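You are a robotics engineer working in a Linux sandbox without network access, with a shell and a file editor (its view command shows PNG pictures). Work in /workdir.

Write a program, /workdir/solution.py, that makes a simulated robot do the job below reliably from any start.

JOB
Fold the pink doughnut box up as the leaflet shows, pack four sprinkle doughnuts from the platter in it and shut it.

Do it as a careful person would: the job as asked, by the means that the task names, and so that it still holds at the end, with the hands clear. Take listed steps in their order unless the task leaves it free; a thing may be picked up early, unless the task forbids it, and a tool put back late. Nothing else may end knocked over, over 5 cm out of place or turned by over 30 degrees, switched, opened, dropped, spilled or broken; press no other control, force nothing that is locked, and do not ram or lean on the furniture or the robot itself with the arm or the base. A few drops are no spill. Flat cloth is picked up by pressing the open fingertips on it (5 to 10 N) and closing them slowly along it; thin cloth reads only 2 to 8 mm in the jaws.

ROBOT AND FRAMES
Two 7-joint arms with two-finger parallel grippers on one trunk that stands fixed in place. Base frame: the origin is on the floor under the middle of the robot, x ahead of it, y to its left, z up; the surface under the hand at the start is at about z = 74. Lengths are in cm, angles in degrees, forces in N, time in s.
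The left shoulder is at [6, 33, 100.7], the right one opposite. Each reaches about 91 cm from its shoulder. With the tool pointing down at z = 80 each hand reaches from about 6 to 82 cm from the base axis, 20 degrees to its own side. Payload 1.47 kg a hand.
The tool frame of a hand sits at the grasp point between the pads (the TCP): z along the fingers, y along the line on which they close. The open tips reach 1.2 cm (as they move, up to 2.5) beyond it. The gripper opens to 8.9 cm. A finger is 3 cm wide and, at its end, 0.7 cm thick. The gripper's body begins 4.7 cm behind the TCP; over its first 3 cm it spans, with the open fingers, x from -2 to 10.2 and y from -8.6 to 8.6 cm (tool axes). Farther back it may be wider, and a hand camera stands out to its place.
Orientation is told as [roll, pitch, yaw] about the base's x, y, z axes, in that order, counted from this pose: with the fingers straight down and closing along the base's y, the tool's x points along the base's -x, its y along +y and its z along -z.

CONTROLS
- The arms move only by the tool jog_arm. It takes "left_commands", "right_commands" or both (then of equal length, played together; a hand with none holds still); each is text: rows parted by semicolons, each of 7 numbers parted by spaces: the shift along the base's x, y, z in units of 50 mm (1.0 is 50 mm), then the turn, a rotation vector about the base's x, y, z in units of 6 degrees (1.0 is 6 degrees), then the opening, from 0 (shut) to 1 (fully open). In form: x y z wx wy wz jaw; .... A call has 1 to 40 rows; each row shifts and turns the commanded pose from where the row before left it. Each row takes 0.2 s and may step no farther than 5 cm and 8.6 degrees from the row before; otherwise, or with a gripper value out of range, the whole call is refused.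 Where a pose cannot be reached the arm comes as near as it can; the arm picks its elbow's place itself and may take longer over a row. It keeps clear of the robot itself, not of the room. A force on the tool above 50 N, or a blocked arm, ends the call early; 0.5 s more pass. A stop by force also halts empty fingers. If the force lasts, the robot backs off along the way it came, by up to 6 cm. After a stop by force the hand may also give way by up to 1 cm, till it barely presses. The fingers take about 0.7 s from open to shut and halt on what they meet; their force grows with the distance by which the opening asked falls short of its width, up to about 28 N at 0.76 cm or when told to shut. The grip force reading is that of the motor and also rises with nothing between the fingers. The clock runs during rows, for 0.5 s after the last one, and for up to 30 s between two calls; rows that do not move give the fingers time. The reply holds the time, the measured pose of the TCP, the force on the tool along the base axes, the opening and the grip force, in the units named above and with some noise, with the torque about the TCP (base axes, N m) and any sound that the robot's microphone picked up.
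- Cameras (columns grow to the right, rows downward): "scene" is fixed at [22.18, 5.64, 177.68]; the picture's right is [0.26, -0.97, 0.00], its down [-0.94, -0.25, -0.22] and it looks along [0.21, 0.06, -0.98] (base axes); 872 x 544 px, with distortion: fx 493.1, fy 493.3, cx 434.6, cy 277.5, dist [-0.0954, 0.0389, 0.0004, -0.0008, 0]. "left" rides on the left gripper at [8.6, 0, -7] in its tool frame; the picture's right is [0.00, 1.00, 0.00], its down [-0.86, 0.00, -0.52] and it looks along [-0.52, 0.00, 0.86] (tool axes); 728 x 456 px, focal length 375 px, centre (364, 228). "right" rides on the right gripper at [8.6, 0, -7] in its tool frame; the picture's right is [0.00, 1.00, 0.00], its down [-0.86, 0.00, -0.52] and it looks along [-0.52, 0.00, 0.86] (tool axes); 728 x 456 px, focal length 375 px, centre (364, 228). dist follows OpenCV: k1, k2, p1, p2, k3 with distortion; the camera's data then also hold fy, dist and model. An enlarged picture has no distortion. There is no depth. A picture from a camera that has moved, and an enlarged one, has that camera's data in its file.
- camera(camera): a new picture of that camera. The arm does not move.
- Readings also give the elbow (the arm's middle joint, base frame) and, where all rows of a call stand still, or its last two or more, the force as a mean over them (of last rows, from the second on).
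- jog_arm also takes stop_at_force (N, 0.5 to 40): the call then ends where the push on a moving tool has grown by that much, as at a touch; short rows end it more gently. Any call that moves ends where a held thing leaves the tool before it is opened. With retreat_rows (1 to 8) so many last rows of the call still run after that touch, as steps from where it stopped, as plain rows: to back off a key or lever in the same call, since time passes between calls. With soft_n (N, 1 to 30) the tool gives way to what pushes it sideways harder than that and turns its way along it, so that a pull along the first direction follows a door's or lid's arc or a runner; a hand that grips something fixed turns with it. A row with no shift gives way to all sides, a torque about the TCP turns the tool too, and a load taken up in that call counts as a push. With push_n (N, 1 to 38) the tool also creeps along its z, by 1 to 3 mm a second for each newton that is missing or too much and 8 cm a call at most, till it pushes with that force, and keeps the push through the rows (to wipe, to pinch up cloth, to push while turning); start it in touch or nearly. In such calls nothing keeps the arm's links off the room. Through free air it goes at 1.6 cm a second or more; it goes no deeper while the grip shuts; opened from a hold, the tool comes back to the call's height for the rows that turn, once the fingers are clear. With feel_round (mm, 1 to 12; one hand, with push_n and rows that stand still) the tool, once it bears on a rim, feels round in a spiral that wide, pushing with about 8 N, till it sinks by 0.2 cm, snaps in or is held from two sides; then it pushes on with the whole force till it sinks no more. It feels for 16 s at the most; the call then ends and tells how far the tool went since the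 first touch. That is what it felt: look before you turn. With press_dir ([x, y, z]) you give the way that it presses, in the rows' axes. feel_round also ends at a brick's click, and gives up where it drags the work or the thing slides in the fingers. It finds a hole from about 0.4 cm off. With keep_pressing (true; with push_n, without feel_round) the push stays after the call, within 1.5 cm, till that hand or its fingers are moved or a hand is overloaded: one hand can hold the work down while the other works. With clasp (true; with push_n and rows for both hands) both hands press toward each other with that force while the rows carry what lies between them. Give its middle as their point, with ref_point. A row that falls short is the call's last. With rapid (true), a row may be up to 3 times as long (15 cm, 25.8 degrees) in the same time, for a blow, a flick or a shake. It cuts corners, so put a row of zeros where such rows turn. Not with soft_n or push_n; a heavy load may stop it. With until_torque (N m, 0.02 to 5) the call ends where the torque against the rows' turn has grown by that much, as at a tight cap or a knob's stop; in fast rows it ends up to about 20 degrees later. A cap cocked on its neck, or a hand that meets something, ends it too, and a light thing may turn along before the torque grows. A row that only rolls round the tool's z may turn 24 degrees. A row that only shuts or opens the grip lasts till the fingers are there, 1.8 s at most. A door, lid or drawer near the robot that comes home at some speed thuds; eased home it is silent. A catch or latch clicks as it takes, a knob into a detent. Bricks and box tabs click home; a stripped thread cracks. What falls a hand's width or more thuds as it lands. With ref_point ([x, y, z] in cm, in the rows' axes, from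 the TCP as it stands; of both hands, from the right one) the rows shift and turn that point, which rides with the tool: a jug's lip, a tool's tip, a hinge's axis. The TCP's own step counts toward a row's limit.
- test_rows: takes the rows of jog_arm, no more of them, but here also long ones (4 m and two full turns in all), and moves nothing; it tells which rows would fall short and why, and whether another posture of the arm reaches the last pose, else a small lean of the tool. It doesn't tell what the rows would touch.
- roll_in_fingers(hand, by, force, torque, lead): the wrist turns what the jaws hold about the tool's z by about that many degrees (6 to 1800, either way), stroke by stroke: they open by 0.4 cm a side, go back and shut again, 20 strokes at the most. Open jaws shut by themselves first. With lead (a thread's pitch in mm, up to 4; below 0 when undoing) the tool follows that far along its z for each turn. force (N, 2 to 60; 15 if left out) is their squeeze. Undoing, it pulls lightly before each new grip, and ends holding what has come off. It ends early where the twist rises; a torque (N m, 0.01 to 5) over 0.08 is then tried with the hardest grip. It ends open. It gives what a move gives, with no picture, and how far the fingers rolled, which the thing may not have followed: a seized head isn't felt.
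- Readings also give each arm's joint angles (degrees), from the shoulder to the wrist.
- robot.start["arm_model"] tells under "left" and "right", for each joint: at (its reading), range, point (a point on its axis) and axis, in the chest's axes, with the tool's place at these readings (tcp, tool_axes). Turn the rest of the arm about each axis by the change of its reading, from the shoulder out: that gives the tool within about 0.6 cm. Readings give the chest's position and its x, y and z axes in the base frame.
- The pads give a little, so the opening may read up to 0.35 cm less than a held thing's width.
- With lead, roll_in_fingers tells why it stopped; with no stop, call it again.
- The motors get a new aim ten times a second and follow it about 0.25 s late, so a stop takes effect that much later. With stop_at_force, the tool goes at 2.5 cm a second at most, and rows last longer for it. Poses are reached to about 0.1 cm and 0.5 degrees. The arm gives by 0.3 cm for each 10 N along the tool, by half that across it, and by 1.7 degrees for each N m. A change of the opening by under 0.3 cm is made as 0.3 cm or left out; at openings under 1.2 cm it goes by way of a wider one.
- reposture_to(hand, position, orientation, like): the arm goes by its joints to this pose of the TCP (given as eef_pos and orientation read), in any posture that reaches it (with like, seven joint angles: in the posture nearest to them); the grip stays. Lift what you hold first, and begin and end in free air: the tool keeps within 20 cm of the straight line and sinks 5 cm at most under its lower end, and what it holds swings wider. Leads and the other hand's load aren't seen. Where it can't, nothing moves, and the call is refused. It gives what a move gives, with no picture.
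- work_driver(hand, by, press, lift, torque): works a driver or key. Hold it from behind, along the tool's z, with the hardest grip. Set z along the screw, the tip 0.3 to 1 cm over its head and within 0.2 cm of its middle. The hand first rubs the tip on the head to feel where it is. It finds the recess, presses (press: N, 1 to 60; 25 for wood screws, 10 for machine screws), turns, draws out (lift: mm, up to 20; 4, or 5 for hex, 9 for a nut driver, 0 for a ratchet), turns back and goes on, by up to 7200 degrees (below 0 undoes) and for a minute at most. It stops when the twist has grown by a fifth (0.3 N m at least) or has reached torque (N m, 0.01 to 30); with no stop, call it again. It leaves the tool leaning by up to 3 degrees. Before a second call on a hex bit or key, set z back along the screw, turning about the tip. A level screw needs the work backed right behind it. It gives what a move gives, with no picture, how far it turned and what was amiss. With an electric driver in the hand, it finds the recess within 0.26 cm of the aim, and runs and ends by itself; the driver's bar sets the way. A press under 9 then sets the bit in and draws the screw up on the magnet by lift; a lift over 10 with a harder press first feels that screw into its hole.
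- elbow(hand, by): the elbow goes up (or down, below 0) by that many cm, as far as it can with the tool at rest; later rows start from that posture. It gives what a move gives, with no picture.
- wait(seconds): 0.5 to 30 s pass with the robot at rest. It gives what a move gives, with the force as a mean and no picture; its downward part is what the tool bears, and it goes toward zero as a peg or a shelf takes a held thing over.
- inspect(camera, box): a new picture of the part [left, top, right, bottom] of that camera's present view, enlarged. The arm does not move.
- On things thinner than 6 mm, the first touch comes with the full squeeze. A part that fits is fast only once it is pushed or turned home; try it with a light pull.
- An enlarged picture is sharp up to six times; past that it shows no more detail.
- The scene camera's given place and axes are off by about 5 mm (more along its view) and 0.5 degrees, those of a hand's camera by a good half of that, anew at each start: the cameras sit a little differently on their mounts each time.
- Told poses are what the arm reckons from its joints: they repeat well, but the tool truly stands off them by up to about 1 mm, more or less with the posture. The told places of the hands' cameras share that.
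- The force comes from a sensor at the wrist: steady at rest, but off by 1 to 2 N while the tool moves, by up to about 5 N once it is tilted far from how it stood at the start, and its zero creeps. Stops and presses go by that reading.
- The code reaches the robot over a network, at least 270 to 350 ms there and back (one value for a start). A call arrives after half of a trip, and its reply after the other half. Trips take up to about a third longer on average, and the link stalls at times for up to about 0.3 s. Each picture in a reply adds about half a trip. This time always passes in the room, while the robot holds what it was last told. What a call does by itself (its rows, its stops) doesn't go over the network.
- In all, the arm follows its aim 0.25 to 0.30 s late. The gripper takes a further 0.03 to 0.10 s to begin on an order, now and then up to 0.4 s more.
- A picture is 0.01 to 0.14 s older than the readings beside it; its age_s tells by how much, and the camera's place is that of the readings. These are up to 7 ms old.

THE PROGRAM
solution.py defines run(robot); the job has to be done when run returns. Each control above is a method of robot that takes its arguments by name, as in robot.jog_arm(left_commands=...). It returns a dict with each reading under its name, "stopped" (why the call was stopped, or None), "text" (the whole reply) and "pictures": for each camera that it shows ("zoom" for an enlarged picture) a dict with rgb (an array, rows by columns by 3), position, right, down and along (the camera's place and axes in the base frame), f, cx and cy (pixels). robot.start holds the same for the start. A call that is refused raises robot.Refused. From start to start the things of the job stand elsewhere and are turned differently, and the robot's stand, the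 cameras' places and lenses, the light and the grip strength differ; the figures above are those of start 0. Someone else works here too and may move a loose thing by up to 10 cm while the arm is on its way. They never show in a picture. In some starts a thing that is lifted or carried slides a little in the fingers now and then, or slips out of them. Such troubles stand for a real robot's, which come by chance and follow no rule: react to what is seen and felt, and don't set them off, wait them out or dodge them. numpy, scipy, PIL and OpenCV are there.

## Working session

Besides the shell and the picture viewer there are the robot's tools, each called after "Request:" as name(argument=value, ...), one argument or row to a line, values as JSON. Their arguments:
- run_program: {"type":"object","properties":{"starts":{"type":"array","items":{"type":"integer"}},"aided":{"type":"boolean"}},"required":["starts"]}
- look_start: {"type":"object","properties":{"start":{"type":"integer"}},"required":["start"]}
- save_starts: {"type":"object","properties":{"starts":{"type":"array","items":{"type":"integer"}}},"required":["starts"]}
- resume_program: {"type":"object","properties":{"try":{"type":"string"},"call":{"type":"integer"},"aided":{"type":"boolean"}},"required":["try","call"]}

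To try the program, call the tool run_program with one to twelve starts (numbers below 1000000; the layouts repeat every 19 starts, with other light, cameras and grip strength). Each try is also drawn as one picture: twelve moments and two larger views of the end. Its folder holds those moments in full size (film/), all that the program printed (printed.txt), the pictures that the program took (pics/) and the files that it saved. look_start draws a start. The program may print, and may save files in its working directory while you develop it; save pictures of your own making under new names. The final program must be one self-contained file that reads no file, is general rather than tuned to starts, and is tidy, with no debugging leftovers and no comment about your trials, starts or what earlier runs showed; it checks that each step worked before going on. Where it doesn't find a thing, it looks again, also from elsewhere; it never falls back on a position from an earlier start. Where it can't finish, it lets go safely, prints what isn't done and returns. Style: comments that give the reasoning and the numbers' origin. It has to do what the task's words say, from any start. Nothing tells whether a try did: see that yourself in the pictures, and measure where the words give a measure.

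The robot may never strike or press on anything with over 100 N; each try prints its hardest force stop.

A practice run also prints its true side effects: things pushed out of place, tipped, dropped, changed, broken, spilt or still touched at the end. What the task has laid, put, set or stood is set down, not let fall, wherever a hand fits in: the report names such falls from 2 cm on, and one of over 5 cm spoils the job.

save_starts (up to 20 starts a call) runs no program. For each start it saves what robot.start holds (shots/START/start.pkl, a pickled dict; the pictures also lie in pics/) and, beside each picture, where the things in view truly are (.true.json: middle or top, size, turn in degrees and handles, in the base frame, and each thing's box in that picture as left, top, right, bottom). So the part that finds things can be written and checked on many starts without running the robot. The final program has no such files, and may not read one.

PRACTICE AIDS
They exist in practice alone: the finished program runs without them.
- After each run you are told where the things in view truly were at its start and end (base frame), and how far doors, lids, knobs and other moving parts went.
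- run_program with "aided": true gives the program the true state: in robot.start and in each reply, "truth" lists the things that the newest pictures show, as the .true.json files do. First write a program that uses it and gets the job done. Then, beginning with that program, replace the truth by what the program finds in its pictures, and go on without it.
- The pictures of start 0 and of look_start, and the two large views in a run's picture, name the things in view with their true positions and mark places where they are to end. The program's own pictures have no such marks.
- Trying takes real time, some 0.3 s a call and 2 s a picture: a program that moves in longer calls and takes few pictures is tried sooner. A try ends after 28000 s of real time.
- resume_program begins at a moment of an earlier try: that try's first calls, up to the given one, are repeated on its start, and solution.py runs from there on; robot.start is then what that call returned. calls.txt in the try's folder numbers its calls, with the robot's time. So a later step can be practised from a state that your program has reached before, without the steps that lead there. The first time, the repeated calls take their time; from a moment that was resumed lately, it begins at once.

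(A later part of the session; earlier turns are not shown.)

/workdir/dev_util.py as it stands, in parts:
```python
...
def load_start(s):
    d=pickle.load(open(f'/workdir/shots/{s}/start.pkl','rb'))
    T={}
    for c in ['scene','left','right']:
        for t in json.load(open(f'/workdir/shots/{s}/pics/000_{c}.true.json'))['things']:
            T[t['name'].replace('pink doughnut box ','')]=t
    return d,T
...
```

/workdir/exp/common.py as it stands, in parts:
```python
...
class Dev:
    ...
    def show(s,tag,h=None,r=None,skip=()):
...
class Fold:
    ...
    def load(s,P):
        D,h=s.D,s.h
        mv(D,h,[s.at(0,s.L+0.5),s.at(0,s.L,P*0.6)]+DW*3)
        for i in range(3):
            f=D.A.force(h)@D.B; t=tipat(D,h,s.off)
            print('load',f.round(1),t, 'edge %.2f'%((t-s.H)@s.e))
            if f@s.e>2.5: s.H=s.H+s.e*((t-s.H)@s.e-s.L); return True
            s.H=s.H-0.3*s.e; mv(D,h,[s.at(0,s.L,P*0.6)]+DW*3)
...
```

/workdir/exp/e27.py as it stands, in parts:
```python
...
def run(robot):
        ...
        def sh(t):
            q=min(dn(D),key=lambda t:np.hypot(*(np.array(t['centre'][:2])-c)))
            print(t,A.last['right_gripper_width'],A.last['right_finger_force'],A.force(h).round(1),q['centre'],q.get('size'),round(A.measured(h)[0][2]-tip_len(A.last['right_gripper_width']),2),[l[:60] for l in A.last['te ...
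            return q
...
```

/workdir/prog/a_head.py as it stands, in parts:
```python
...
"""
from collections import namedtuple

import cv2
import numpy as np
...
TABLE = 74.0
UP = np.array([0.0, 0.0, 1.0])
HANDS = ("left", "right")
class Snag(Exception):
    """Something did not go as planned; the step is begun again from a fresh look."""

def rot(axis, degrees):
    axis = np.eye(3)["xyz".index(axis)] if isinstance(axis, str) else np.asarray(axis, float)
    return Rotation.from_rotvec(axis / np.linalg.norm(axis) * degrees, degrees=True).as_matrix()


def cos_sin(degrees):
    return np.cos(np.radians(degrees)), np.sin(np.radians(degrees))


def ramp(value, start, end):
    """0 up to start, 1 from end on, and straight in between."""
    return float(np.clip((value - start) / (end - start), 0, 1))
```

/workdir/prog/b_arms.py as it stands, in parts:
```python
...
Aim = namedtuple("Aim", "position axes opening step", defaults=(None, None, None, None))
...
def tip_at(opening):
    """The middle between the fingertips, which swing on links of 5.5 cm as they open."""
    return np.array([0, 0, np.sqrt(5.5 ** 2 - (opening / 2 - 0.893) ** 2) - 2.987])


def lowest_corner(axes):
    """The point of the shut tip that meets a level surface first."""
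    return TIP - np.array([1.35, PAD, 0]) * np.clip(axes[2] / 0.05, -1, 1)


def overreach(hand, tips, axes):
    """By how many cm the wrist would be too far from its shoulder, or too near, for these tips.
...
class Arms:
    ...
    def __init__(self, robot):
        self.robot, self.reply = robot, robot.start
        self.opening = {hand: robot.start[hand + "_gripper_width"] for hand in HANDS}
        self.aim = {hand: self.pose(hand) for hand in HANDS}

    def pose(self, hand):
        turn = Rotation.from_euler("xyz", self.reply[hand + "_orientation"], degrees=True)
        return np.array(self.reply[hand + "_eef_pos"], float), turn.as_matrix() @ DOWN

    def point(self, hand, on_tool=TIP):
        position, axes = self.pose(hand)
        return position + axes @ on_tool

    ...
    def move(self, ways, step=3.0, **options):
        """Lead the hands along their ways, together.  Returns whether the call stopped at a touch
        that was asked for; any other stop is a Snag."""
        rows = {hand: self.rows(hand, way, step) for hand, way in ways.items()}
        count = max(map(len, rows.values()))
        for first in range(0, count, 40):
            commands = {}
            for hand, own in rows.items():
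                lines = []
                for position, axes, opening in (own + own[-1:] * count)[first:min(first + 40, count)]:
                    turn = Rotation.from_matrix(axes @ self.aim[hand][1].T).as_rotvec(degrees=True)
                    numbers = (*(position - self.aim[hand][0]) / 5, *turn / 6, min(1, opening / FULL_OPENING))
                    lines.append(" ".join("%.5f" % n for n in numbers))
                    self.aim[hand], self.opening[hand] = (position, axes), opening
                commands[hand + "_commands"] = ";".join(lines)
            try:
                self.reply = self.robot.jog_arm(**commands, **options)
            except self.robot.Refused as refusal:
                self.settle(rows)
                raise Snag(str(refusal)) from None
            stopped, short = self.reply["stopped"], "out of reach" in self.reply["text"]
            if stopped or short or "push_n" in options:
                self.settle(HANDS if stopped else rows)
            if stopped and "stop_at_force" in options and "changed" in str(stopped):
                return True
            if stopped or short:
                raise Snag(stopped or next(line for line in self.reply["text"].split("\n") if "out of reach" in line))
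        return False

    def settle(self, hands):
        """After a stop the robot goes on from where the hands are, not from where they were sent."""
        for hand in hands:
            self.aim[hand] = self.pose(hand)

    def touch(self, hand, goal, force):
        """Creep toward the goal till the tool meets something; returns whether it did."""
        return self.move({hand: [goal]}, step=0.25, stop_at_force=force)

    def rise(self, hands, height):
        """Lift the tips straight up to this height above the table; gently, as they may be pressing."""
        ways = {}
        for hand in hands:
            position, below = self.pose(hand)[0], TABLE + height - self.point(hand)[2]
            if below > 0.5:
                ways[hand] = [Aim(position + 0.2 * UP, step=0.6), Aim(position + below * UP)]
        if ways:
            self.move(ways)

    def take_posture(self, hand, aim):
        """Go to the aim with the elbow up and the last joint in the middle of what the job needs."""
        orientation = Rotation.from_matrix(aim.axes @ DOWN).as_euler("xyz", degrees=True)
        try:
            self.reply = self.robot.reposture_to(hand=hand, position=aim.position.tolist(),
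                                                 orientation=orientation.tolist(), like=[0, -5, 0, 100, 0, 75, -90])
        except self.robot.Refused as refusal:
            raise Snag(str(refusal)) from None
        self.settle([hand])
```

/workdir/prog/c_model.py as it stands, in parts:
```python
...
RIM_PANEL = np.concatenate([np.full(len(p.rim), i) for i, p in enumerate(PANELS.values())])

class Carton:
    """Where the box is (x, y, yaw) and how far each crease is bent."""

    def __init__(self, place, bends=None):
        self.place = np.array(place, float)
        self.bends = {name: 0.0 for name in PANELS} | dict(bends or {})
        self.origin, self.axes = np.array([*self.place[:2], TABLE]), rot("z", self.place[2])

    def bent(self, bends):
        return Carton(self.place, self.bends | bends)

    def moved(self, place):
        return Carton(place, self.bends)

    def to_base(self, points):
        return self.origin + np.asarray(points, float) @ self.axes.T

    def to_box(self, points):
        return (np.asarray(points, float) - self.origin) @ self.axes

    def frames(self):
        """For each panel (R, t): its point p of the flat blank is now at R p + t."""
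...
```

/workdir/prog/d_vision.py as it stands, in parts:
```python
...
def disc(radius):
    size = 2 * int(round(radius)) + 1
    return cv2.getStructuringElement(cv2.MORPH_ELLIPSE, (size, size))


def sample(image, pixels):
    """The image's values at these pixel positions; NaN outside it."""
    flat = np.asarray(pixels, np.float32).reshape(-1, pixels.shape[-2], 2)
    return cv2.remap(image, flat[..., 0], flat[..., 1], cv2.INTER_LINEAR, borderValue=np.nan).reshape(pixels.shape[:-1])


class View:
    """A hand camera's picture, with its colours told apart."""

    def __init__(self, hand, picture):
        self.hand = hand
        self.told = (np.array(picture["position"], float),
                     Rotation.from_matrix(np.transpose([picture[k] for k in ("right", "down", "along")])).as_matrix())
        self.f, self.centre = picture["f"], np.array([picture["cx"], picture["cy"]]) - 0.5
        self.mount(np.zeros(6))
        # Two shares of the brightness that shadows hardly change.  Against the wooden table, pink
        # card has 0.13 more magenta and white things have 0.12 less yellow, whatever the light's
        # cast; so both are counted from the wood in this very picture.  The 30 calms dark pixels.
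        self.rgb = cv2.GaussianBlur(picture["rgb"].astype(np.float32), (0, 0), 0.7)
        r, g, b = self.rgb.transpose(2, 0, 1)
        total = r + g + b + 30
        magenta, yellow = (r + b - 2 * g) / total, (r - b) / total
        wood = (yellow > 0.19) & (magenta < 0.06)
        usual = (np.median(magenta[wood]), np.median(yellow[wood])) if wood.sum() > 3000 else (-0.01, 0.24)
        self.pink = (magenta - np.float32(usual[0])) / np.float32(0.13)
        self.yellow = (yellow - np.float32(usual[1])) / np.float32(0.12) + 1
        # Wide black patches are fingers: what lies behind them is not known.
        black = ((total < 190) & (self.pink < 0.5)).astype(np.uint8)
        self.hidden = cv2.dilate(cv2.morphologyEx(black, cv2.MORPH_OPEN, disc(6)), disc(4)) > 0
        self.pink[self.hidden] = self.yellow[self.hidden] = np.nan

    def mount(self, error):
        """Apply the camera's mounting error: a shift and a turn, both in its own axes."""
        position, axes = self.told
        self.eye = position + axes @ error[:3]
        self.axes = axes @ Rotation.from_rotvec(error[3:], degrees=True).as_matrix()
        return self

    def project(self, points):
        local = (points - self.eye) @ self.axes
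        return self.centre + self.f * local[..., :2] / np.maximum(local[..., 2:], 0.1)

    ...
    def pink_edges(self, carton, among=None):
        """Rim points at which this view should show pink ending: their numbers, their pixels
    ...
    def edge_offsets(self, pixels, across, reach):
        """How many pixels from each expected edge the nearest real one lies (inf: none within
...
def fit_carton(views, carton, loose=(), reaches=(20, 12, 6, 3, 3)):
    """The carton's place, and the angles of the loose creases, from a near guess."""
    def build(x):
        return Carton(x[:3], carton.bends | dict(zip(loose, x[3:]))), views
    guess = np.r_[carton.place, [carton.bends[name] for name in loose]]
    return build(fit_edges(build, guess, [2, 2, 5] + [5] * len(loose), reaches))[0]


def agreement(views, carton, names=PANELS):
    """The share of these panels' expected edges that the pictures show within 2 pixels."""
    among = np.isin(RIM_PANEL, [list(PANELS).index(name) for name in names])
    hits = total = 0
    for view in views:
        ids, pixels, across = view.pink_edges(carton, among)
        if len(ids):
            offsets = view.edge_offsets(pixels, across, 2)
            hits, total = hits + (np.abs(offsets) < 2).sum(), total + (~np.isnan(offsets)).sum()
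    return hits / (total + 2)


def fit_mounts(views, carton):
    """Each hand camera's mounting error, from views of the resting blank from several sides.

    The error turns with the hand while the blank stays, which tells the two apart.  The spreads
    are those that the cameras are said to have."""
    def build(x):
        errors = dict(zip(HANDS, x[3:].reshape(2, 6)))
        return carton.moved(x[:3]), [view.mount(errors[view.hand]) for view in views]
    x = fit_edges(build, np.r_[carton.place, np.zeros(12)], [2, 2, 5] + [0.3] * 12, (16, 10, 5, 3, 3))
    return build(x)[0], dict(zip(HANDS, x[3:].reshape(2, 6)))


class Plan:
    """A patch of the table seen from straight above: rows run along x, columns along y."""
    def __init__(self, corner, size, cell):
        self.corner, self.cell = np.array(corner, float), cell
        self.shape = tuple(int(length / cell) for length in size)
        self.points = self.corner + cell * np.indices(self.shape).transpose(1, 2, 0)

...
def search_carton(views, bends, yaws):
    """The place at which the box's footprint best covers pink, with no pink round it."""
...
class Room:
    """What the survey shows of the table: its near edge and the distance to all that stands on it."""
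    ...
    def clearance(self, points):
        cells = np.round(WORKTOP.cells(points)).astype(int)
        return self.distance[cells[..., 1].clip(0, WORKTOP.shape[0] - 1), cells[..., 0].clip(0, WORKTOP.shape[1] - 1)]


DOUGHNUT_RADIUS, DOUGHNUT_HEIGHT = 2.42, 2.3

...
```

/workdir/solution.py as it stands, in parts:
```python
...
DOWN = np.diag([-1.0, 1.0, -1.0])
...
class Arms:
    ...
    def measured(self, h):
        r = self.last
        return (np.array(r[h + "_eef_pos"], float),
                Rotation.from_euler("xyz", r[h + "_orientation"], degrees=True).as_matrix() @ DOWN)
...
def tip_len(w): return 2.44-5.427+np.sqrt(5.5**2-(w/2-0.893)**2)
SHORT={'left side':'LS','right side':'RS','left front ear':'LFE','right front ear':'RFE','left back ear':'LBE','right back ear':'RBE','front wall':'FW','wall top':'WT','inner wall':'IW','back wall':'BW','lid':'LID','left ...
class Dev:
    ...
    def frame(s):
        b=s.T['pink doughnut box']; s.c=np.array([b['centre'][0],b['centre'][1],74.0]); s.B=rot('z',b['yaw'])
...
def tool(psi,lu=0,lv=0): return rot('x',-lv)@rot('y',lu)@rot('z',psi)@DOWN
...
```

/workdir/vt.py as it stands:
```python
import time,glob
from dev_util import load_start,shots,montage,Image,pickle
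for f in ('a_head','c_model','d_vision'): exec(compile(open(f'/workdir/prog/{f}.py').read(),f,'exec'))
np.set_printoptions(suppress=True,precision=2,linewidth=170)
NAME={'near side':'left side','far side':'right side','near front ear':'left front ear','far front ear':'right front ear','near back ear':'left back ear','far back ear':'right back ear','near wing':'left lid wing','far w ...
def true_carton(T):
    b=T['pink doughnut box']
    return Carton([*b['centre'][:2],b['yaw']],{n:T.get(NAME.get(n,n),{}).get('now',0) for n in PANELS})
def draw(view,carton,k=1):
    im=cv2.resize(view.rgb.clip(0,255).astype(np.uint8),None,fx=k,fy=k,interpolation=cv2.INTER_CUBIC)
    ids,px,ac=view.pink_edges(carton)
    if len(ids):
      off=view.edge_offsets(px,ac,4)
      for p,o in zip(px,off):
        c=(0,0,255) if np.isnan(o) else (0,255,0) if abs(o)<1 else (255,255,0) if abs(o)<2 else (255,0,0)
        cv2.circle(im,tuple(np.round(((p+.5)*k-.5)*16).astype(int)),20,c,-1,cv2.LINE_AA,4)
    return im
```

```bash
cd /workdir && python3 - <<'E'
import re
p='prog/a_head.py'; s=open(p).read()
s=s.replace("from collections import namedtuple\n","from collections import namedtuple\nfrom contextlib import suppress\n")
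s=s.replace('''def rot(axis''','''class Slip(Snag):
    """The robot felt something leave its fingers."""


def rot(axis''',1)
open(p,'w').write(s)

p='prog/b_arms.py'; s=open(p).read()
s=s.replace('''        self.robot, self.reply = robot, robot.start
''','''        self.robot, self.reply, self.clicks = robot, robot.start, 0
''')
old=s[s.index('            stopped, short = self.reply'):s.index('    def settle')]
new='''            text, stopped = self.reply["text"], self.reply["stopped"]
            self.clicks += sum(line.count("click") for line in text.split("\\n") if line.startswith("heard"))
            short = [line for line in text.split("\\n") if "out of reach" in line]
            if stopped or short or "push_n" in options:
                self.settle(HANDS if stopped else rows)
            if stopped and "stop_at_force" in options and "changed" in str(stopped):
                return True
            if stopped or short:
                raise (Slip if "left the tool" in str(stopped) else Snag)(stopped or short[0])
        return False

'''
s=s.replace(old,new)
old=s[s.index('    def touch'):s.index('    def take_posture')]
new='''    def touch(self, hand, goal, force):
        """Creep toward the goal till the tool meets something; returns whether it did."""
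        return self.move({hand: [goal]}, step=0.2, stop_at_force=force)

    def lower(self, goals):
        """Go down where the way should be clear.  6 N is above what moving adds to the reading."""
        if self.move({hand: [goal] for hand, goal in goals.items()}, step=0.5, stop_at_force=6):
            raise Snag("something is in the way of the fingers")

    def rise(self, heights):
        """Lift the tips straight up to these heights above the table; gently, as they may be pressing."""
        ways = {}
        for hand, height in heights.items():
            position, below = self.pose(hand)[0], TABLE + height - self.point(hand)[2]
            if below > 0.5:
                ways[hand] = [Aim(position + 0.2 * UP, step=0.6), Aim(position + below * UP)]
        if ways:
            self.move(ways)

'''
s=s.replace(old,new)
open(p,'w').write(s)

p='prog/d_vision.py'; s=open(p).read()
s=s.replace("def __init__(self, hand, picture):","def __init__(self, hand, picture, wood=None):")
old=s[s.index('        # Two shares of the brightness'):s.index('        # Wide black patches')]
new='''        # Two shares of the brightness that shadows hardly change.  Against the wooden table, pink
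        # card has 0.13 more magenta and white things have 0.12 less yellow, whatever the light's
        # cast; so both are counted from the wood as this camera sees it.  The 30 calms dark pixels.
        r, g, b = cv2.GaussianBlur(picture["rgb"].astype(np.float32), (0, 0), 0.7).transpose(2, 0, 1)
        total = r + g + b + 30
        magenta, yellow = (r + b - 2 * g) / total, (r - b) / total
        table = (yellow > 0.19) & (magenta < 0.06)
        self.wood = wood or ((np.median(magenta[table]), np.median(yellow[table])) if table.any() else (-0.01, 0.24))
        self.pink = (magenta - np.float32(self.wood[0])) / np.float32(0.13)
        self.yellow = (yellow - np.float32(self.wood[1])) / np.float32(0.12) + 1
'''
s=s.replace(old,new)
s=s.replace('''        self.hidden = cv2.dilate(cv2.morphologyEx(black, cv2.MORPH_OPEN, disc(6)), disc(4)) > 0
        self.pink[self.hidden] = self.yellow[self.hidden] = np.nan
''','''        hidden = cv2.dilate(cv2.morphologyEx(black, cv2.MORPH_OPEN, disc(6)), disc(4)) > 0
        self.pink[hidden] = self.yellow[hidden] = np.nan
''')
old=s[s.index('def agreement('):s.index('def fit_mounts')]
new='''def count_edges(views, carton, names, within):
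    """How many of these panels' expected edge points the pictures show within so many pixels,
    and how many they should show."""
    among = np.isin(RIM_PANEL, [list(PANELS).index(name) for name in names])
    hits = total = 0
    for view in views:
        ids, pixels, across = view.pink_edges(carton, among)
        if len(ids):
            offsets = view.edge_offsets(pixels, across, within)
            hits, total = hits + (np.abs(offsets) < within).sum(), total + (~np.isnan(offsets)).sum()
    return hits, total


def agreement(views, carton, names=PANELS, within=2):
    hits, total = count_edges(views, carton, names, within)
    return hits / (total + 2)


def measure(views, carton, loose):
    """The carton's place and the angles of the loose creases.  Where a flap is not about where
    it was expected, all angles are tried for it and for the panels that it carries."""
    carton = fit_carton(views, fit_carton(views, carton), loose)
    for name in (name for name in PANELS if name in loose):
        if agreement(views, carton, [name]) < 0.6:
            def score(angle):
                hits, total = count_edges(views, carton.bent({name: angle}), family(name), 3)
                return hits - 0.25 * total
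            angles = [carton.bends[name], *range(-84 if "ear" in name else 0, 125, 4)]
            carton = fit_carton(views, carton.bent({name: max(angles, key=score)}), loose, (6, 3, 3))
    return carton


'''
s=s.replace(old,new)
s=s[:s.index('DOUGHNUT_RADIUS')]+'''DOUGHNUT_RADIUS = 2.42
DOUGHNUT_MIDDLE = 1.7                  # above the table, when it lies on the platter


def dough(view):
    """1 where the picture shows doughnut, 0 elsewhere: their yellow reads 1.8, wood's 1.3 at most."""
    return np.clip((view.yellow - 1.25) / 0.25, 0, 1)


def find_doughnuts(views):
    """The middles (x, y) of the doughnuts that the views show whole, the best seen first."""
    found = []
    for view in views:
        plan = Plan(view.eye[:2] - 45, (90, 90), 0.15)
        layer = plan.layer(view, dough(view), DOUGHNUT_MIDDLE)
        layer, seen = np.nan_to_num(layer), np.isfinite(layer).astype(np.float32)
        kernel = disc(DOUGHNUT_RADIUS / plan.cell).astype(np.float32)
        share, whole = (cv2.filter2D(image, -1, kernel / kernel.sum()) for image in (layer, seen))
        while share.max() > 0.55:
            row, column = np.unravel_index(share.argmax(), share.shape)
            spot = plan.points[row, column]
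            for _ in range(3):
                weight = layer * (np.linalg.norm(plan.points - spot, axis=2) < DOUGHNUT_RADIUS + 0.4)
                spot = np.tensordot(weight, plan.points, 2) / weight.sum()
            if whole[row, column] > 0.9:
                found.append((np.linalg.norm(spot - view.eye[:2]), spot))
            cv2.circle(share, (int(column), int(row)), int(3.6 / plan.cell), 0, -1)
    spots = []
    for _, spot in sorted(found, key=lambda item: item[0]):
        if all(np.linalg.norm(spot - other) > 3 for other in spots):
            spots.append(spot)
    return spots
'''
open(p,'w').write(s)

p='prog/c_model.py'; s=open(p).read()
s=s.replace('''

class Carton:''','''

def family(name):
    """The panel and all that hang on it."""
    return [name] + [kin for child, panel in PANELS.items() if panel.parent == name for kin in family(child)]


class Carton:''')
open(p,'w').write(s)
E
sed -i 's/view.rgb.clip(0,255).astype(np.uint8)/view.raw/' vt.py
cat >> vt.py <<'E'
_vi=View.__init__
def _init(self,hand,picture,wood=None): _vi(self,hand,picture,wood); self.raw=picture['rgb']
View.__init__=_init
E
cat > t_a.py <<'E'
from vt import *
from dev_util import *
for s in range(19):
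    d,T=load_start(s)
    dn=[np.array(t['centre'][:2]) for t in json.load(open(f'shots/{s}/pics/000_right.true.json'))['things'] if t['name']=='sprinkle doughnut']
    t=time.time(); f=find_doughnuts([View('right',d['pictures']['right'])]); g=find_doughnuts([View('left',d['pictures']['left'])])
    print(s,len(dn),len(f),len(g),[round(float(min(np.linalg.norm(p-q) for q in dn)),2) for p in f+g],'%.1f'%(time.time()-t))
E
python3 t_a.py
```

```text
0 4 4 3 [0.1, 0.18, 0.28, 0.36, 0.89, 0.26, 1.01] 0.3
1 4 4 1 [0.42, 0.32, 0.44, 0.33, 2.06] 0.2
2 4 4 2 [0.46, 0.43, 0.45, 0.39, 0.27, 0.24] 0.2
3 4 4 1 [0.11, 0.22, 0.23, 0.16, 1.17] 0.2
4 4 4 3 [0.03, 0.23, 0.33, 0.29, 0.1, 0.74, 0.45] 0.3
5 4 4 2 [0.06, 0.24, 0.09, 0.16, 0.58, 0.57] 0.3
6 4 4 2 [0.51, 0.49, 0.66, 0.55, 0.8, 0.42] 0.2
7 4 4 0 [0.27, 0.3, 0.3, 0.3] 0.2
8 4 4 0 [0.14, 0.24, 0.03, 0.11] 0.2
9 4 4 2 [0.28, 0.5, 0.28, 0.44, 0.64, 0.77] 0.3
10 4 4 0 [0.33, 0.31, 0.36, 0.45] 0.2
11 4 0 1 [0.84] 0.1
12 4 4 1 [0.07, 0.15, 0.09, 0.17, 0.3] 0.2
13 4 4 3 [0.28, 0.54, 0.47, 0.49, 0.45, 0.6, 0.45] 0.3
14 4 2 4 [0.39, 0.43, 0.25, 0.34, 0.14, 0.14] 0.2
15 4 3 4 [0.09, 0.1, 0.17, 0.24, 0.34, 0.17, 0.09] 0.2
16 4 4 2 [0.44, 0.16, 0.4, 0.22, 0.68, 0.5] 0.2
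17 4 4 0 [0.19, 0.27, 0.43, 0.31] 0.2
18 4 3 4 [0.35, 0.18, 0.37, 1.02, 1.06, 1.28, 1.34] 0.2
```

```bash
cd /workdir && cat > prog/e_plan.py <<'E'


# ----------------------------------------------------------------- where the hands and box stand

# A hand's place on the box: the spot (u, v) of its tip and its axes, both in the box's frame.  The
# two hands lean away from each other and turn their cameras away from each other's fingers.
Post = namedtuple("Post", "hand spot axes")
# A flat flap: a point of its crease, the worker at its free edge, and the hand that holds the blank
# in line with the worker's push so that it does not turn.
Flap = namedtuple("Flap", "crease worker holder")
FLAPS = {
    "far side": Flap((SIDE_U, 0), Post("left", (SIDE_EDGE, 0), tool(90, 0, 20)),
                     Post("right", (-4, 0), tool(-90, -22, -12))),
    "near side": Flap((-SIDE_U, 0), Post("right", (-SIDE_EDGE, 0), tool(-90, 0, -20)),
                      Post("left", (4, 0), tool(180, 8, 15))),
    "front wall": Flap((-4.2, -WALL_V), Post("right", (-4.2, -19.15), tool(-180, -10)),     # by a tab's end
                       Post("left", (0, 4), tool(270, 0, 15))),
    "far wing": Flap((LID_U, 21), Post("left", (WING_EDGE, 21), tool(270, 0, 15)),
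                     Post("right", (-2.5, 21), tool(-20, -8, -25))),
    "near wing": Flap((-LID_U, 21), Post("right", (-WING_EDGE, 21), tool(-90, 0, -24)),
                      Post("left", (2.5, 21), tool(180, 8, 15))),
    "tuck": Flap((0, TUCK_V), Post("left", (0, TUCK_V + TUCK), tool(180)),
                 Post("right", (0, 18), tool(-160, 0, -25))),
}
# For the ears at each end of the sides: the sign of v, the worker and the holder.
EARS = {"back": (1, Post("left", (0, 12), tool(90, 0, 5)), Post("right", (0, -13), tool(-90, 0, -20))),
        "front": (-1, Post("right", (0, -9), tool(-90, 0, -5)), Post("left", (0, 18), tool(90, 0, 20)))}
WALL_HOLDER = Post("right", (0, -7.75), tool(-180, 0, -35))
# The doughnuts' places, 1.5 cm apart, each with the yaw at which the open fingers fit beside it.
SLOTS = [((3.15, 3.3), -135), ((-3.15, 3.3), -45), ((3.15, -3.0), -45), ((-3.15, -3.0), -135)]
EASE = 12                              # the lean that a hand may add for reach, where leaning does no harm

# What the box's place must allow: these flaps, and these further posts with their cm of slack
# (the wrist comes 5.5 cm nearer with the full added lean).
Stage = namedtuple("Stage", "flaps posts")
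TRAY_STAGE = Stage(("far side", "near side", "front wall"),
                   [(worker._replace(spot=(u, worker.spot[1])), 5.5) for _, worker, _ in EARS.values() for u in (-12, 12)])
LID_STAGE = Stage(("far wing", "near wing", "tuck"), [(Post("right", spot, tool(0)), 0) for spot, _ in SLOTS])


def placed(places, spots):
    """Where these spots (u, v) of the box lie with the box at each of the places (x, y, yaw)."""
    places, spots = np.asarray(places, float)[..., None, :], np.asarray(spots, float)
    c, s = cos_sin(places[..., 2])
    x = places[..., 0] + c * spots[:, 0] - s * spots[:, 1]
    y = places[..., 1] + s * spots[:, 0] + c * spots[:, 1]
    return np.stack([x, y, np.full_like(x, TABLE)], -1)


def awkwardness(places, carton, room, stage):
    """The sum of the squares of the cm by which each place lacks room or reach for the stage."""
    outline = carton.to_box(carton.rim()[::6])[:, :2]
    fingers, posts = [], list(stage.posts)
    for flap in (FLAPS[name] for name in stage.flaps):
        outward = np.sign(np.subtract(flap.worker.spot, flap.crease))
        fingers += [flap.worker.spot + 2.3 * outward + k * outward[::-1] for k in (-3, 0, 3)]
        posts += [(flap.worker, 0), (flap.holder, 4)]
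    fingers = placed(places, fingers)
    lacks = [2.0 - room.clearance(placed(places, outline)).min(-1), 1.5 - room.clearance(fingers).min(-1),
             room.edge + 0.5 - fingers[..., 0].min(-1)]
    lacks += [overreach(post.hand, placed(places, [post.spot])[:, 0], post.axes) - slack for post, slack in posts]
    return (np.maximum(0, lacks) ** 2).sum(0)


def best_place(carton, room, stage):
    """The nearest place that suits the stage.  Beyond 8 degrees of yaw the wrists run out of turn."""
    places = np.stack(np.meshgrid(np.arange(36, 62), np.arange(-10, 38), np.arange(-8, 9, 4)), -1).reshape(-1, 3)
    places = np.vstack([places, (*carton.place[:2], np.clip(carton.place[2], -8, 8))])
    distance = np.linalg.norm((places - carton.place) * (1, 1, 0.2), axis=1)
    return places[(awkwardness(places, carton, room, stage) + 0.04 * distance).argmin()]


def slide_path(carton, room, goal):
    """Places on a way to the goal that keeps the box off other things: two legs with the best bend."""
    outline = carton.to_box(carton.rim()[::6])[:, :2]
    shifts = np.stack(np.meshgrid(np.arange(-12, 13, 3), np.arange(-12, 13, 3), (-0.5, 0, 0.5)), -1).reshape(-1, 1, 3)
    bend = (carton.place + goal) / 2 + shifts * (1, 1, goal[2] - carton.place[2])
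    k = np.linspace(0, 1, 11)[1:, None]
    paths = np.concatenate([carton.place + k * (bend - carton.place), bend + k * (goal - bend)], 1)
    lack = np.maximum(0, 1.0 - room.clearance(placed(paths, outline)).min(-1))
    overhang = np.maximum(0, room.edge + 6 - paths[..., 0])
    cost = (lack ** 2 + overhang ** 2).sum(1) + 0.1 * np.linalg.norm(shifts[:, 0], axis=1)
    return paths[cost.argmin()]


def grasp_yaw(spot, others, carton):
    """The right hand's yaw at which its open fingers best clear other doughnuts and the box's walls.

    Over this range of yaws the camera stays on the robot's side, away from the leaflet."""
    fingers = np.array([(x, side * y, 0) for side in (-1, 1) for x, y in ((-1.5, 3.5), (0, 4.1), (1.5, 3.5), (0, 2.9))])

    def cost(yaw):
        points = np.r_[spot, TABLE] + fingers @ tool(yaw).T
        gaps = [np.abs((np.abs(carton.to_box(points)[:, :2]) - 7.7).max(1)).min() - 0.3]
        gaps += [np.linalg.norm(points[:, :2] - other, axis=1).min() - DOUGHNUT_RADIUS for other in others]
        return max(0, 1.2 - min(gaps)) + 0.001 * abs(yaw + 70)
    return min(range(-150, 1, 15), key=cost)
E
cat > prog/f_job.py <<'E'


# ------------------------------------------------------------------------------------ the job

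BODY_CLEAR = 13                        # tips at this height pass over the tray, the platter and the flaps
LID_CLEAR = 24                         # and at this one over the raised lid
# Pairs of places for the cameras that show the whole work area in spite of the fingers.
SURVEY = [{"left": (46, 54, 119), "right": (46, 0, 119)}, {"left": (46, 30, 119), "right": (46, -28, 119)}]
# A crease that was bent to some angle springs back to 0.6 of it, less 8 degrees.
KEPT_SHARE = 0.6


class Bench:
    """The two arms, what they know of the box, and the moves that all steps have in common."""

    def __init__(self, robot):
        self.robot, self.arms = robot, Arms(robot)
        self.mounts = {hand: np.zeros(6) for hand in HANDS}
        self.wood = {}
        self.headroom = {hand: BODY_CLEAR for hand in HANDS}
        self.carton = self.room = None
        self.doughnuts = []

    def aim(self, point, axes, on_tool=TIP, **more):
        """The pose that puts this point of the tool at this point of the box's frame."""
        axes = self.carton.axes @ axes
        return Aim(self.carton.to_base(point) - axes @ on_tool, axes, **more)

    def force(self, hand):
        return self.arms.force(hand) @ self.carton.axes

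    def give(self, hand, on_tool):
        return self.carton.axes.T @ self.arms.give(hand, on_tool) @ self.carton.axes

    def eased(self, post, spots=None, most=EASE):
        """The post, leant as far as it takes to reach its spot, or all of these, from above."""
        tips = self.carton.to_base([(*spot, z) for spot in spots or [post.spot] for z in (0, BODY_CLEAR)])
        return post._replace(axes=self.carton.axes.T @ eased(post.hand, tips, self.carton.axes @ post.axes, most))

    def view(self, hand):
        view = View(hand, self.robot.camera(camera=hand)["pictures"][hand], self.wood.get(hand))
        self.wood[hand] = view.wood
        return view.mount(self.mounts[hand])

    def raise_cameras(self, eyes, yaw=0):
        """Put the cameras at these places, looking straight down, the fingers outward."""
        ways = {}
        for hand, eye in eyes.items():
            axes = tool(yaw + (90 if hand == "left" else -90)) @ rot("y", CAMERA_TILT)
            ways[hand] = [Aim(eye - axes @ CAMERA, axes, 0)] + PAUSE * 2
        self.arms.move(ways, step=4)

    def views_from(self, eyes, yaw=0):
        self.raise_cameras(eyes, yaw)
        return [self.view(hand) for hand in eyes]

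    def part(self):
        """Lift the hands clear of the box and draw each back to its own end, where it can turn."""
        self.arms.rise(self.headroom)
        if self.carton:
            ways = {}
            for hand, sign, limit in (("left", 1, 22), ("right", -1, 8)):
                back = limit - sign * self.carton.to_box(self.arms.point(hand))[1]
                if back > 1 and abs(self.carton.place[2]) < 20:
                    ways[hand] = [Aim(self.arms.aim[hand][0] + sign * back * self.carton.axes[:, 1])]
            if ways:
                self.arms.move(ways, step=4)

    def survey(self, loose=()):
        """Find the box, the doughnuts and the free table afresh, wherever they are."""
        self.part()
        for lower_by in (0, 6, 3):
            views = [view for eyes in SURVEY for view in
                     self.views_from({hand: np.subtract(eye, (lower_by, 0, 0)) for hand, eye in eyes.items()})]
            bends = self.carton.bends if self.carton else {}
            yaws = self.carton.place[2] + np.arange(-40, 41, 4) if any(bends.values()) else range(-180, 180, 4)
            carton = measure(views, search_carton(views, bends, yaws), loose)
            if not any(bends.values()):
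                carton = fit_mounts(views, carton)[0]
            if agreement(views, carton, within=4) > 0.5:
                self.carton, self.room, self.doughnuts = carton, Room(views, carton), find_doughnuts(views)
                return
        raise Snag("the box is not to be seen")

    def look(self, loose=()):
        """Measure the box from above its lid and its tray; returns the two views."""
        self.part()
        for _ in range(2):
            eyes = {hand: self.carton.to_base((0, v, max(28, self.headroom[hand] + 12)))
                    for hand, v in (("left", 20), ("right", -4))}
            views = self.views_from(eyes, self.carton.place[2])
            carton = measure(views, self.carton, loose)
            if agreement(views, carton) > 0.5:
                self.carton = carton
                return views
            self.survey(loose)
        raise Snag("the box does not look as it should")

    def make_sure(self, views):
        """Someone may have moved the box since it was measured."""
        seen = fit_carton(views, self.carton)
        shift = np.linalg.norm((seen.place - self.carton.place) * (1, 1, 0.25))
        if shift > 0.7 or agreement(views, seen, within=4) < 0.45:
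            raise Snag("the box is not where it was")

    def approach(self, *posts):
        """From the look: turn the hands while they are apart, then bring them over their posts."""
        apart, over = {}, {}
        for hand, (u, v), axes in posts:
            height = self.headroom[hand]
            apart[hand] = [self.aim((u, max(v, 22) if hand == "left" else min(v, -8), height + 2), axes)]
            over[hand] = [self.aim((u, v, height), axes)] + PAUSE * 2
        self.arms.move(apart, step=4)
        self.arms.move(over, step=4)
        self.make_sure([self.view(hand) for hand in HANDS])

    def hover(self, post, height=CARD):
        self.arms.lower({post.hand: self.aim((*post.spot, height + 0.9), post.axes, lowest_corner(post.axes))})

    def hold(self, post, force, pull=(0, 0), height=CARD):
        """From the hover, press the fingertip on the card.  The aim lies beyond it by what the arm
        gives; about four fifths of the force arrive, the rest goes into the finger's own play."""
        corner, point = lowest_corner(post.axes), np.array([*post.spot, height])
        before, give = self.force(post.hand), self.give(post.hand, corner)
        way = [self.aim(point, post.axes, corner), self.aim(point + give @ (*pull, -force), post.axes, corner)]
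        self.arms.move({post.hand: way + PAUSE * 2}, step=0.6)
        if (self.force(post.hand) - before)[2] < 0.3 * force:
            raise Snag("the holding finger does not bear on the box")

    def expect(self, bends):
        self.carton = self.carton.bent(bends)

    def until(self, shortfall, act, watch, what, tries=4, slack=5):
        """Act and look till nothing is lacking; shortfall() tells how many degrees still are."""
        for _ in range(tries):
            if shortfall() <= 0:
                return
            try:
                act()
            except Snag as snag:
                print(f"{what}: {snag}; looking again")
            self.look(watch)
        if shortfall() > slack:
            raise Snag(what + " does not stay as it should")


class Stroke:
    """A shut finger that lifts a flat flap by its edge and carries it round its crease."""

    def __init__(self, bench, flap, lean_back):
        self.bench, self.arms, self.lean_back = bench, bench.arms, lean_back
        self.hand, self.axes = flap.worker.hand, flap.worker.axes
        self.crease = np.array([*flap.crease, CARD / 2])
        span = np.array([*flap.worker.spot, CARD / 2]) - self.crease
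        self.length = np.linalg.norm(span)
        self.outward = span / self.length
        # The lowest corner of the pad that faces the flap.
        self.corner = np.array([lowest_corner(self.axes)[0], -PAD * np.sign(self.outward @ self.axes[:, 1]), TIP[2]])
        self.start = (self.crease + (self.length + 0.8) * self.outward) * (1, 1, 0)
        self.level, self.give, self.idle = 0, np.zeros((3, 3)), np.zeros(3)

    def at(self, angle, radius, push=0, bend=0):
        """The finger under the flap at this angle and this far from the crease, pushing toward the
        crease and bending with so many N.  Past upright it leans back, to stay off the flap's face."""
        c, s = cos_sin(angle)
        along, normal = c * self.outward + s * UP, c * UP - s * self.outward
        point = self.crease + radius * along - CARD / 2 * normal + self.level * max(c, 0) * UP
        axes = rot(np.cross(self.outward, UP), -self.lean_back * ramp(angle, 100, 150)) @ self.axes
        return self.bench.aim(point + self.give @ (bend * normal - push * along), axes, self.corner)

    def move(self, way):
        self.arms.move({self.hand: way})

    def push(self):
        return self.bench.force(self.hand) @ self.outward - self.idle @ self.outward

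    def touch_down(self):
        """Feel for the table beside the edge: the finger must get lower than the card's 3 mm."""
        self.arms.lower({self.hand: self.bench.aim(self.start + 0.6 * UP, self.axes, self.corner)})
        self.idle = self.bench.force(self.hand)
        if not self.arms.touch(self.hand, self.bench.aim(self.start - 0.5 * UP, self.axes, self.corner), 2):
            raise Snag("no table beside the flap")
        self.level = self.arms.point(self.hand, self.corner)[2] - TABLE
        self.give = self.bench.give(self.hand, self.corner)

    def feel_edge(self, push):
        """Press against the flap's edge, and count the stroke from where it is felt."""
        self.move([self.at(0, self.length + 0.5)])
        for _ in range(4):
            self.move([self.at(0, self.length, push)] + PAUSE * 3)
            felt = self.bench.carton.to_box(self.arms.point(self.hand, self.corner))
            if self.push() > 2.5:
                self.crease += ((felt - self.crease) @ self.outward - self.length) * self.outward
                return
            self.crease -= 0.3 * self.outward
        raise Snag("the flap's edge is not to be felt")

    def lift(self, push):
        """Friction alone lifts the edge, and only in steps of 3 mm.  A first small lift leaves the
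        edge just off the table, so that the finger gets a better hold for the second."""
        def lifted(heights, push):
            angles = np.degrees(np.divide(heights, self.length))
            return [self.at(a, self.length, push, min(CREASE_MOMENT, 1.2 * a) / self.length) for a in angles]
        clear = self.length + 0.8
        for _ in range(3):
            self.feel_edge(0.6 * push)
            self.move(lifted((0, 0.15, 0.3, 0.5, 0.8, 1.1), 0.8 * push) + PAUSE
                      + [self.at(np.degrees(1.1 / self.length), clear), self.at(0, clear), self.at(0, self.length)]
                      + lifted([0], push) + PAUSE * 2
                      + lifted([0.15, *np.arange(0.35, 0.5 * self.length, 0.3)], push) + PAUSE * 2)
            if self.push() > 0.2 * push:
                return
            self.move([self.at(28, clear + 0.7), self.at(0, clear)])
        raise Snag("the flap slips off the finger")

    def carry(self, first, top, push):
        """Swing the flap on; as it gets steep the push fades and the finger slides onto its face."""
        angles = [*np.arange(first, top - 1, 10), top]
        self.move([self.at(a, self.length - 0.7 * ramp(a, 30, 70), push * (1 - ramp(a, 30, 70)),
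                           CREASE_MOMENT / self.length) for a in angles] + PAUSE * 2)


CREASE_MOMENT = 22                     # N cm that bend a crease of this card


class Job(Bench):
    def find_blank(self):
        """Shut the fingers, bring both arms into one known posture and survey the table."""
        homes = {hand: Aim(np.array([42, y, 108.0]), tool(0), 0) for hand, y in (("left", 22), ("right", -24))}
        self.arms.move({hand: [home] for hand, home in homes.items()})
        for hand, home in homes.items():
            self.arms.take_posture(hand, home)
        self.survey()

    def make_room(self, stage):
        """Slide the box to where the hands have room and reach for the stage."""
        for _ in range(5):
            goal = best_place(self.carton, self.room, stage)
            now, there = awkwardness([self.carton.place, goal], self.carton, self.room, stage)
            if abs(self.carton.place[2]) < 10 and now < there + 0.8:
                return
            try:
                self.slide(slide_path(self.carton, self.room, goal))
            except Snag as snag:
                print(f"sliding the box: {snag}; looking again")
            self.survey()
        if abs(self.carton.place[2]) > 15:
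            raise Snag("the box does not follow the fingers")

    def slide(self, path):
        """Two fingertips on the floor panel, 5 cm apart so that they can turn it.  Rubber grips card
        better than card grips wood, so a light push takes the box along."""
        hand, axes, tip = "left", tool(180), tip_at(5)
        spot = min(((u, 2) for u in (0, 2, -2, 4, -4)), key=lambda spot: overreach(
            hand, placed([self.carton.place, *path], [spot])[:, 0], axes).max())
        self.arms.move({hand: [self.aim((*spot, 18), axes, tip, opening=5)] + PAUSE * 2}, step=4)
        self.make_sure([self.view(hand)])
        self.arms.lower({hand: self.aim((*spot, 1.2), axes, tip)})
        if not self.arms.touch(hand, self.aim((*spot, -0.3), axes, tip), 2):
            raise Snag("no box under the fingers")
        height = self.arms.aim[hand][0][2] - TABLE
        way = [Aim(Carton(place).to_base((*spot, height)), Carton(place).axes @ axes) for place in path]
        self.arms.move({hand: PAUSE * 8 + way + PAUSE * 2}, step=0.8, push_n=6)
        self.carton = self.carton.moved(path[-1])

    def calibrate(self):
        """See the blank from four sides with each camera, to learn how the camera sits on its hand."""
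        views = self.views_from({hand: self.carton.to_base((0, v, 28)) for hand, v in (("left", 20), ("right", -4))},
                                self.carton.place[2])
        for hand, other, stops in (("left", "right", ((90, 3), (180, 10), (270, 15))),
                                   ("right", "left", ((-90, 3), (-180, 0), (-265, -7)))):
            self.raise_cameras({other: np.array(SURVEY[other == "right"][other])})
            for yaw, v in stops:
                post = self.eased(Post(hand, (0, v), tool(yaw)), most=26)
                self.arms.move({hand: [self.aim((*post.spot, 16), post.axes)] + PAUSE * 2}, step=4)
                views.append(self.view(hand))
        carton, mounts = fit_mounts(views, fit_carton(views, self.carton))
        if agreement(views, carton) < 0.7:
            raise Snag("the views of the blank do not agree")
        self.carton, self.mounts = carton, mounts

    def begin_flap(self, name, push, hold, lean_back=15):
        """Hold the blank and get the finger under the flap; returns the stroke and its angle so far."""
        flap, angle = FLAPS[name], self.carton.bends[name]
        stroke, holder = Stroke(self, flap, lean_back), self.eased(flap.holder)
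        self.approach(flap.worker._replace(spot=stroke.start[:2]), holder)
        self.hover(holder)
        stroke.touch_down()                # first, since a stop at a touch slackens the other hand
        self.hold(holder, hold, 3 * stroke.outward[:2])
        if angle < 12:
            stroke.lift(push)
        return stroke, 40 if angle < 12 else max(0, angle - 30)

    def fold_flap(self, name, top, least):
        """Bend the flap to the top angle, and farther if it then stands at less than the least."""
        tops = []

        def act():
            angle = self.carton.bends[name]
            aimed = min(178, tops[-1] + (least + 3 - angle) / KEPT_SHARE) if tops and angle > 45 else top
            stroke, first = self.begin_flap(name, push=15, hold=32)
            stroke.carry(first, aimed, push=15)
            tops.append(aimed)
            self.expect({name: least + 4} | {ear: -35 for ear in family(name)[1:]})
            stroke.move([stroke.at(a, stroke.length - 0.7) for a in np.arange(aimed, least - 25, -15)])
        self.until(lambda: least - self.carton.bends[name], act, family(name), "the " + name)

    def fold_sides(self):
        """The ears meet the flat walls and bend outward on the way, which is undone next."""
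        for _ in range(3):
            try:
                self.calibrate()
                break
            except Snag as snag:
                print(f"calibrating: {snag}; looking again")
                self.survey()
                self.make_room(TRAY_STAGE)
        self.look()
        for at in SIDES.values():
            self.fold_flap(at + " side", top=170, least=84)

    def fold_ears(self):
        """Ears short of a right angle would overhang the walls' creases and block them."""
        for end in EARS:
            names = {su: f"{at} {end} ear" for su, at in SIDES.items()}
            self.until(lambda: 86 - min(self.carton.bends[name] for name in names.values()),
                       lambda: self.sweep_ears(end, {su: name for su, name in names.items() if self.carton.bends[name] < 86}),
                       family("far side") + family("near side"), f"the {end} ears")
        self.until(lambda: 88 - min(self.carton.bends[at + " side"] for at in SIDES.values()),
                   self.push_sides, family("far side") + family("near side"), "the sides", tries=2)

    def sweep_ears(self, end, names):
        """The finger goes round the ear's upright crease, 4.2 cm from it, till the ear lies on the side."""
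        sv, worker, holder = EARS[end]
        worker, holder = self.eased(worker, [(-12, worker.spot[1]), (12, worker.spot[1])]), self.eased(holder)
        fingers = FINGERS @ worker.axes.T

        def at(su, angle, height=1.3):
            c, s = cos_sin(angle)
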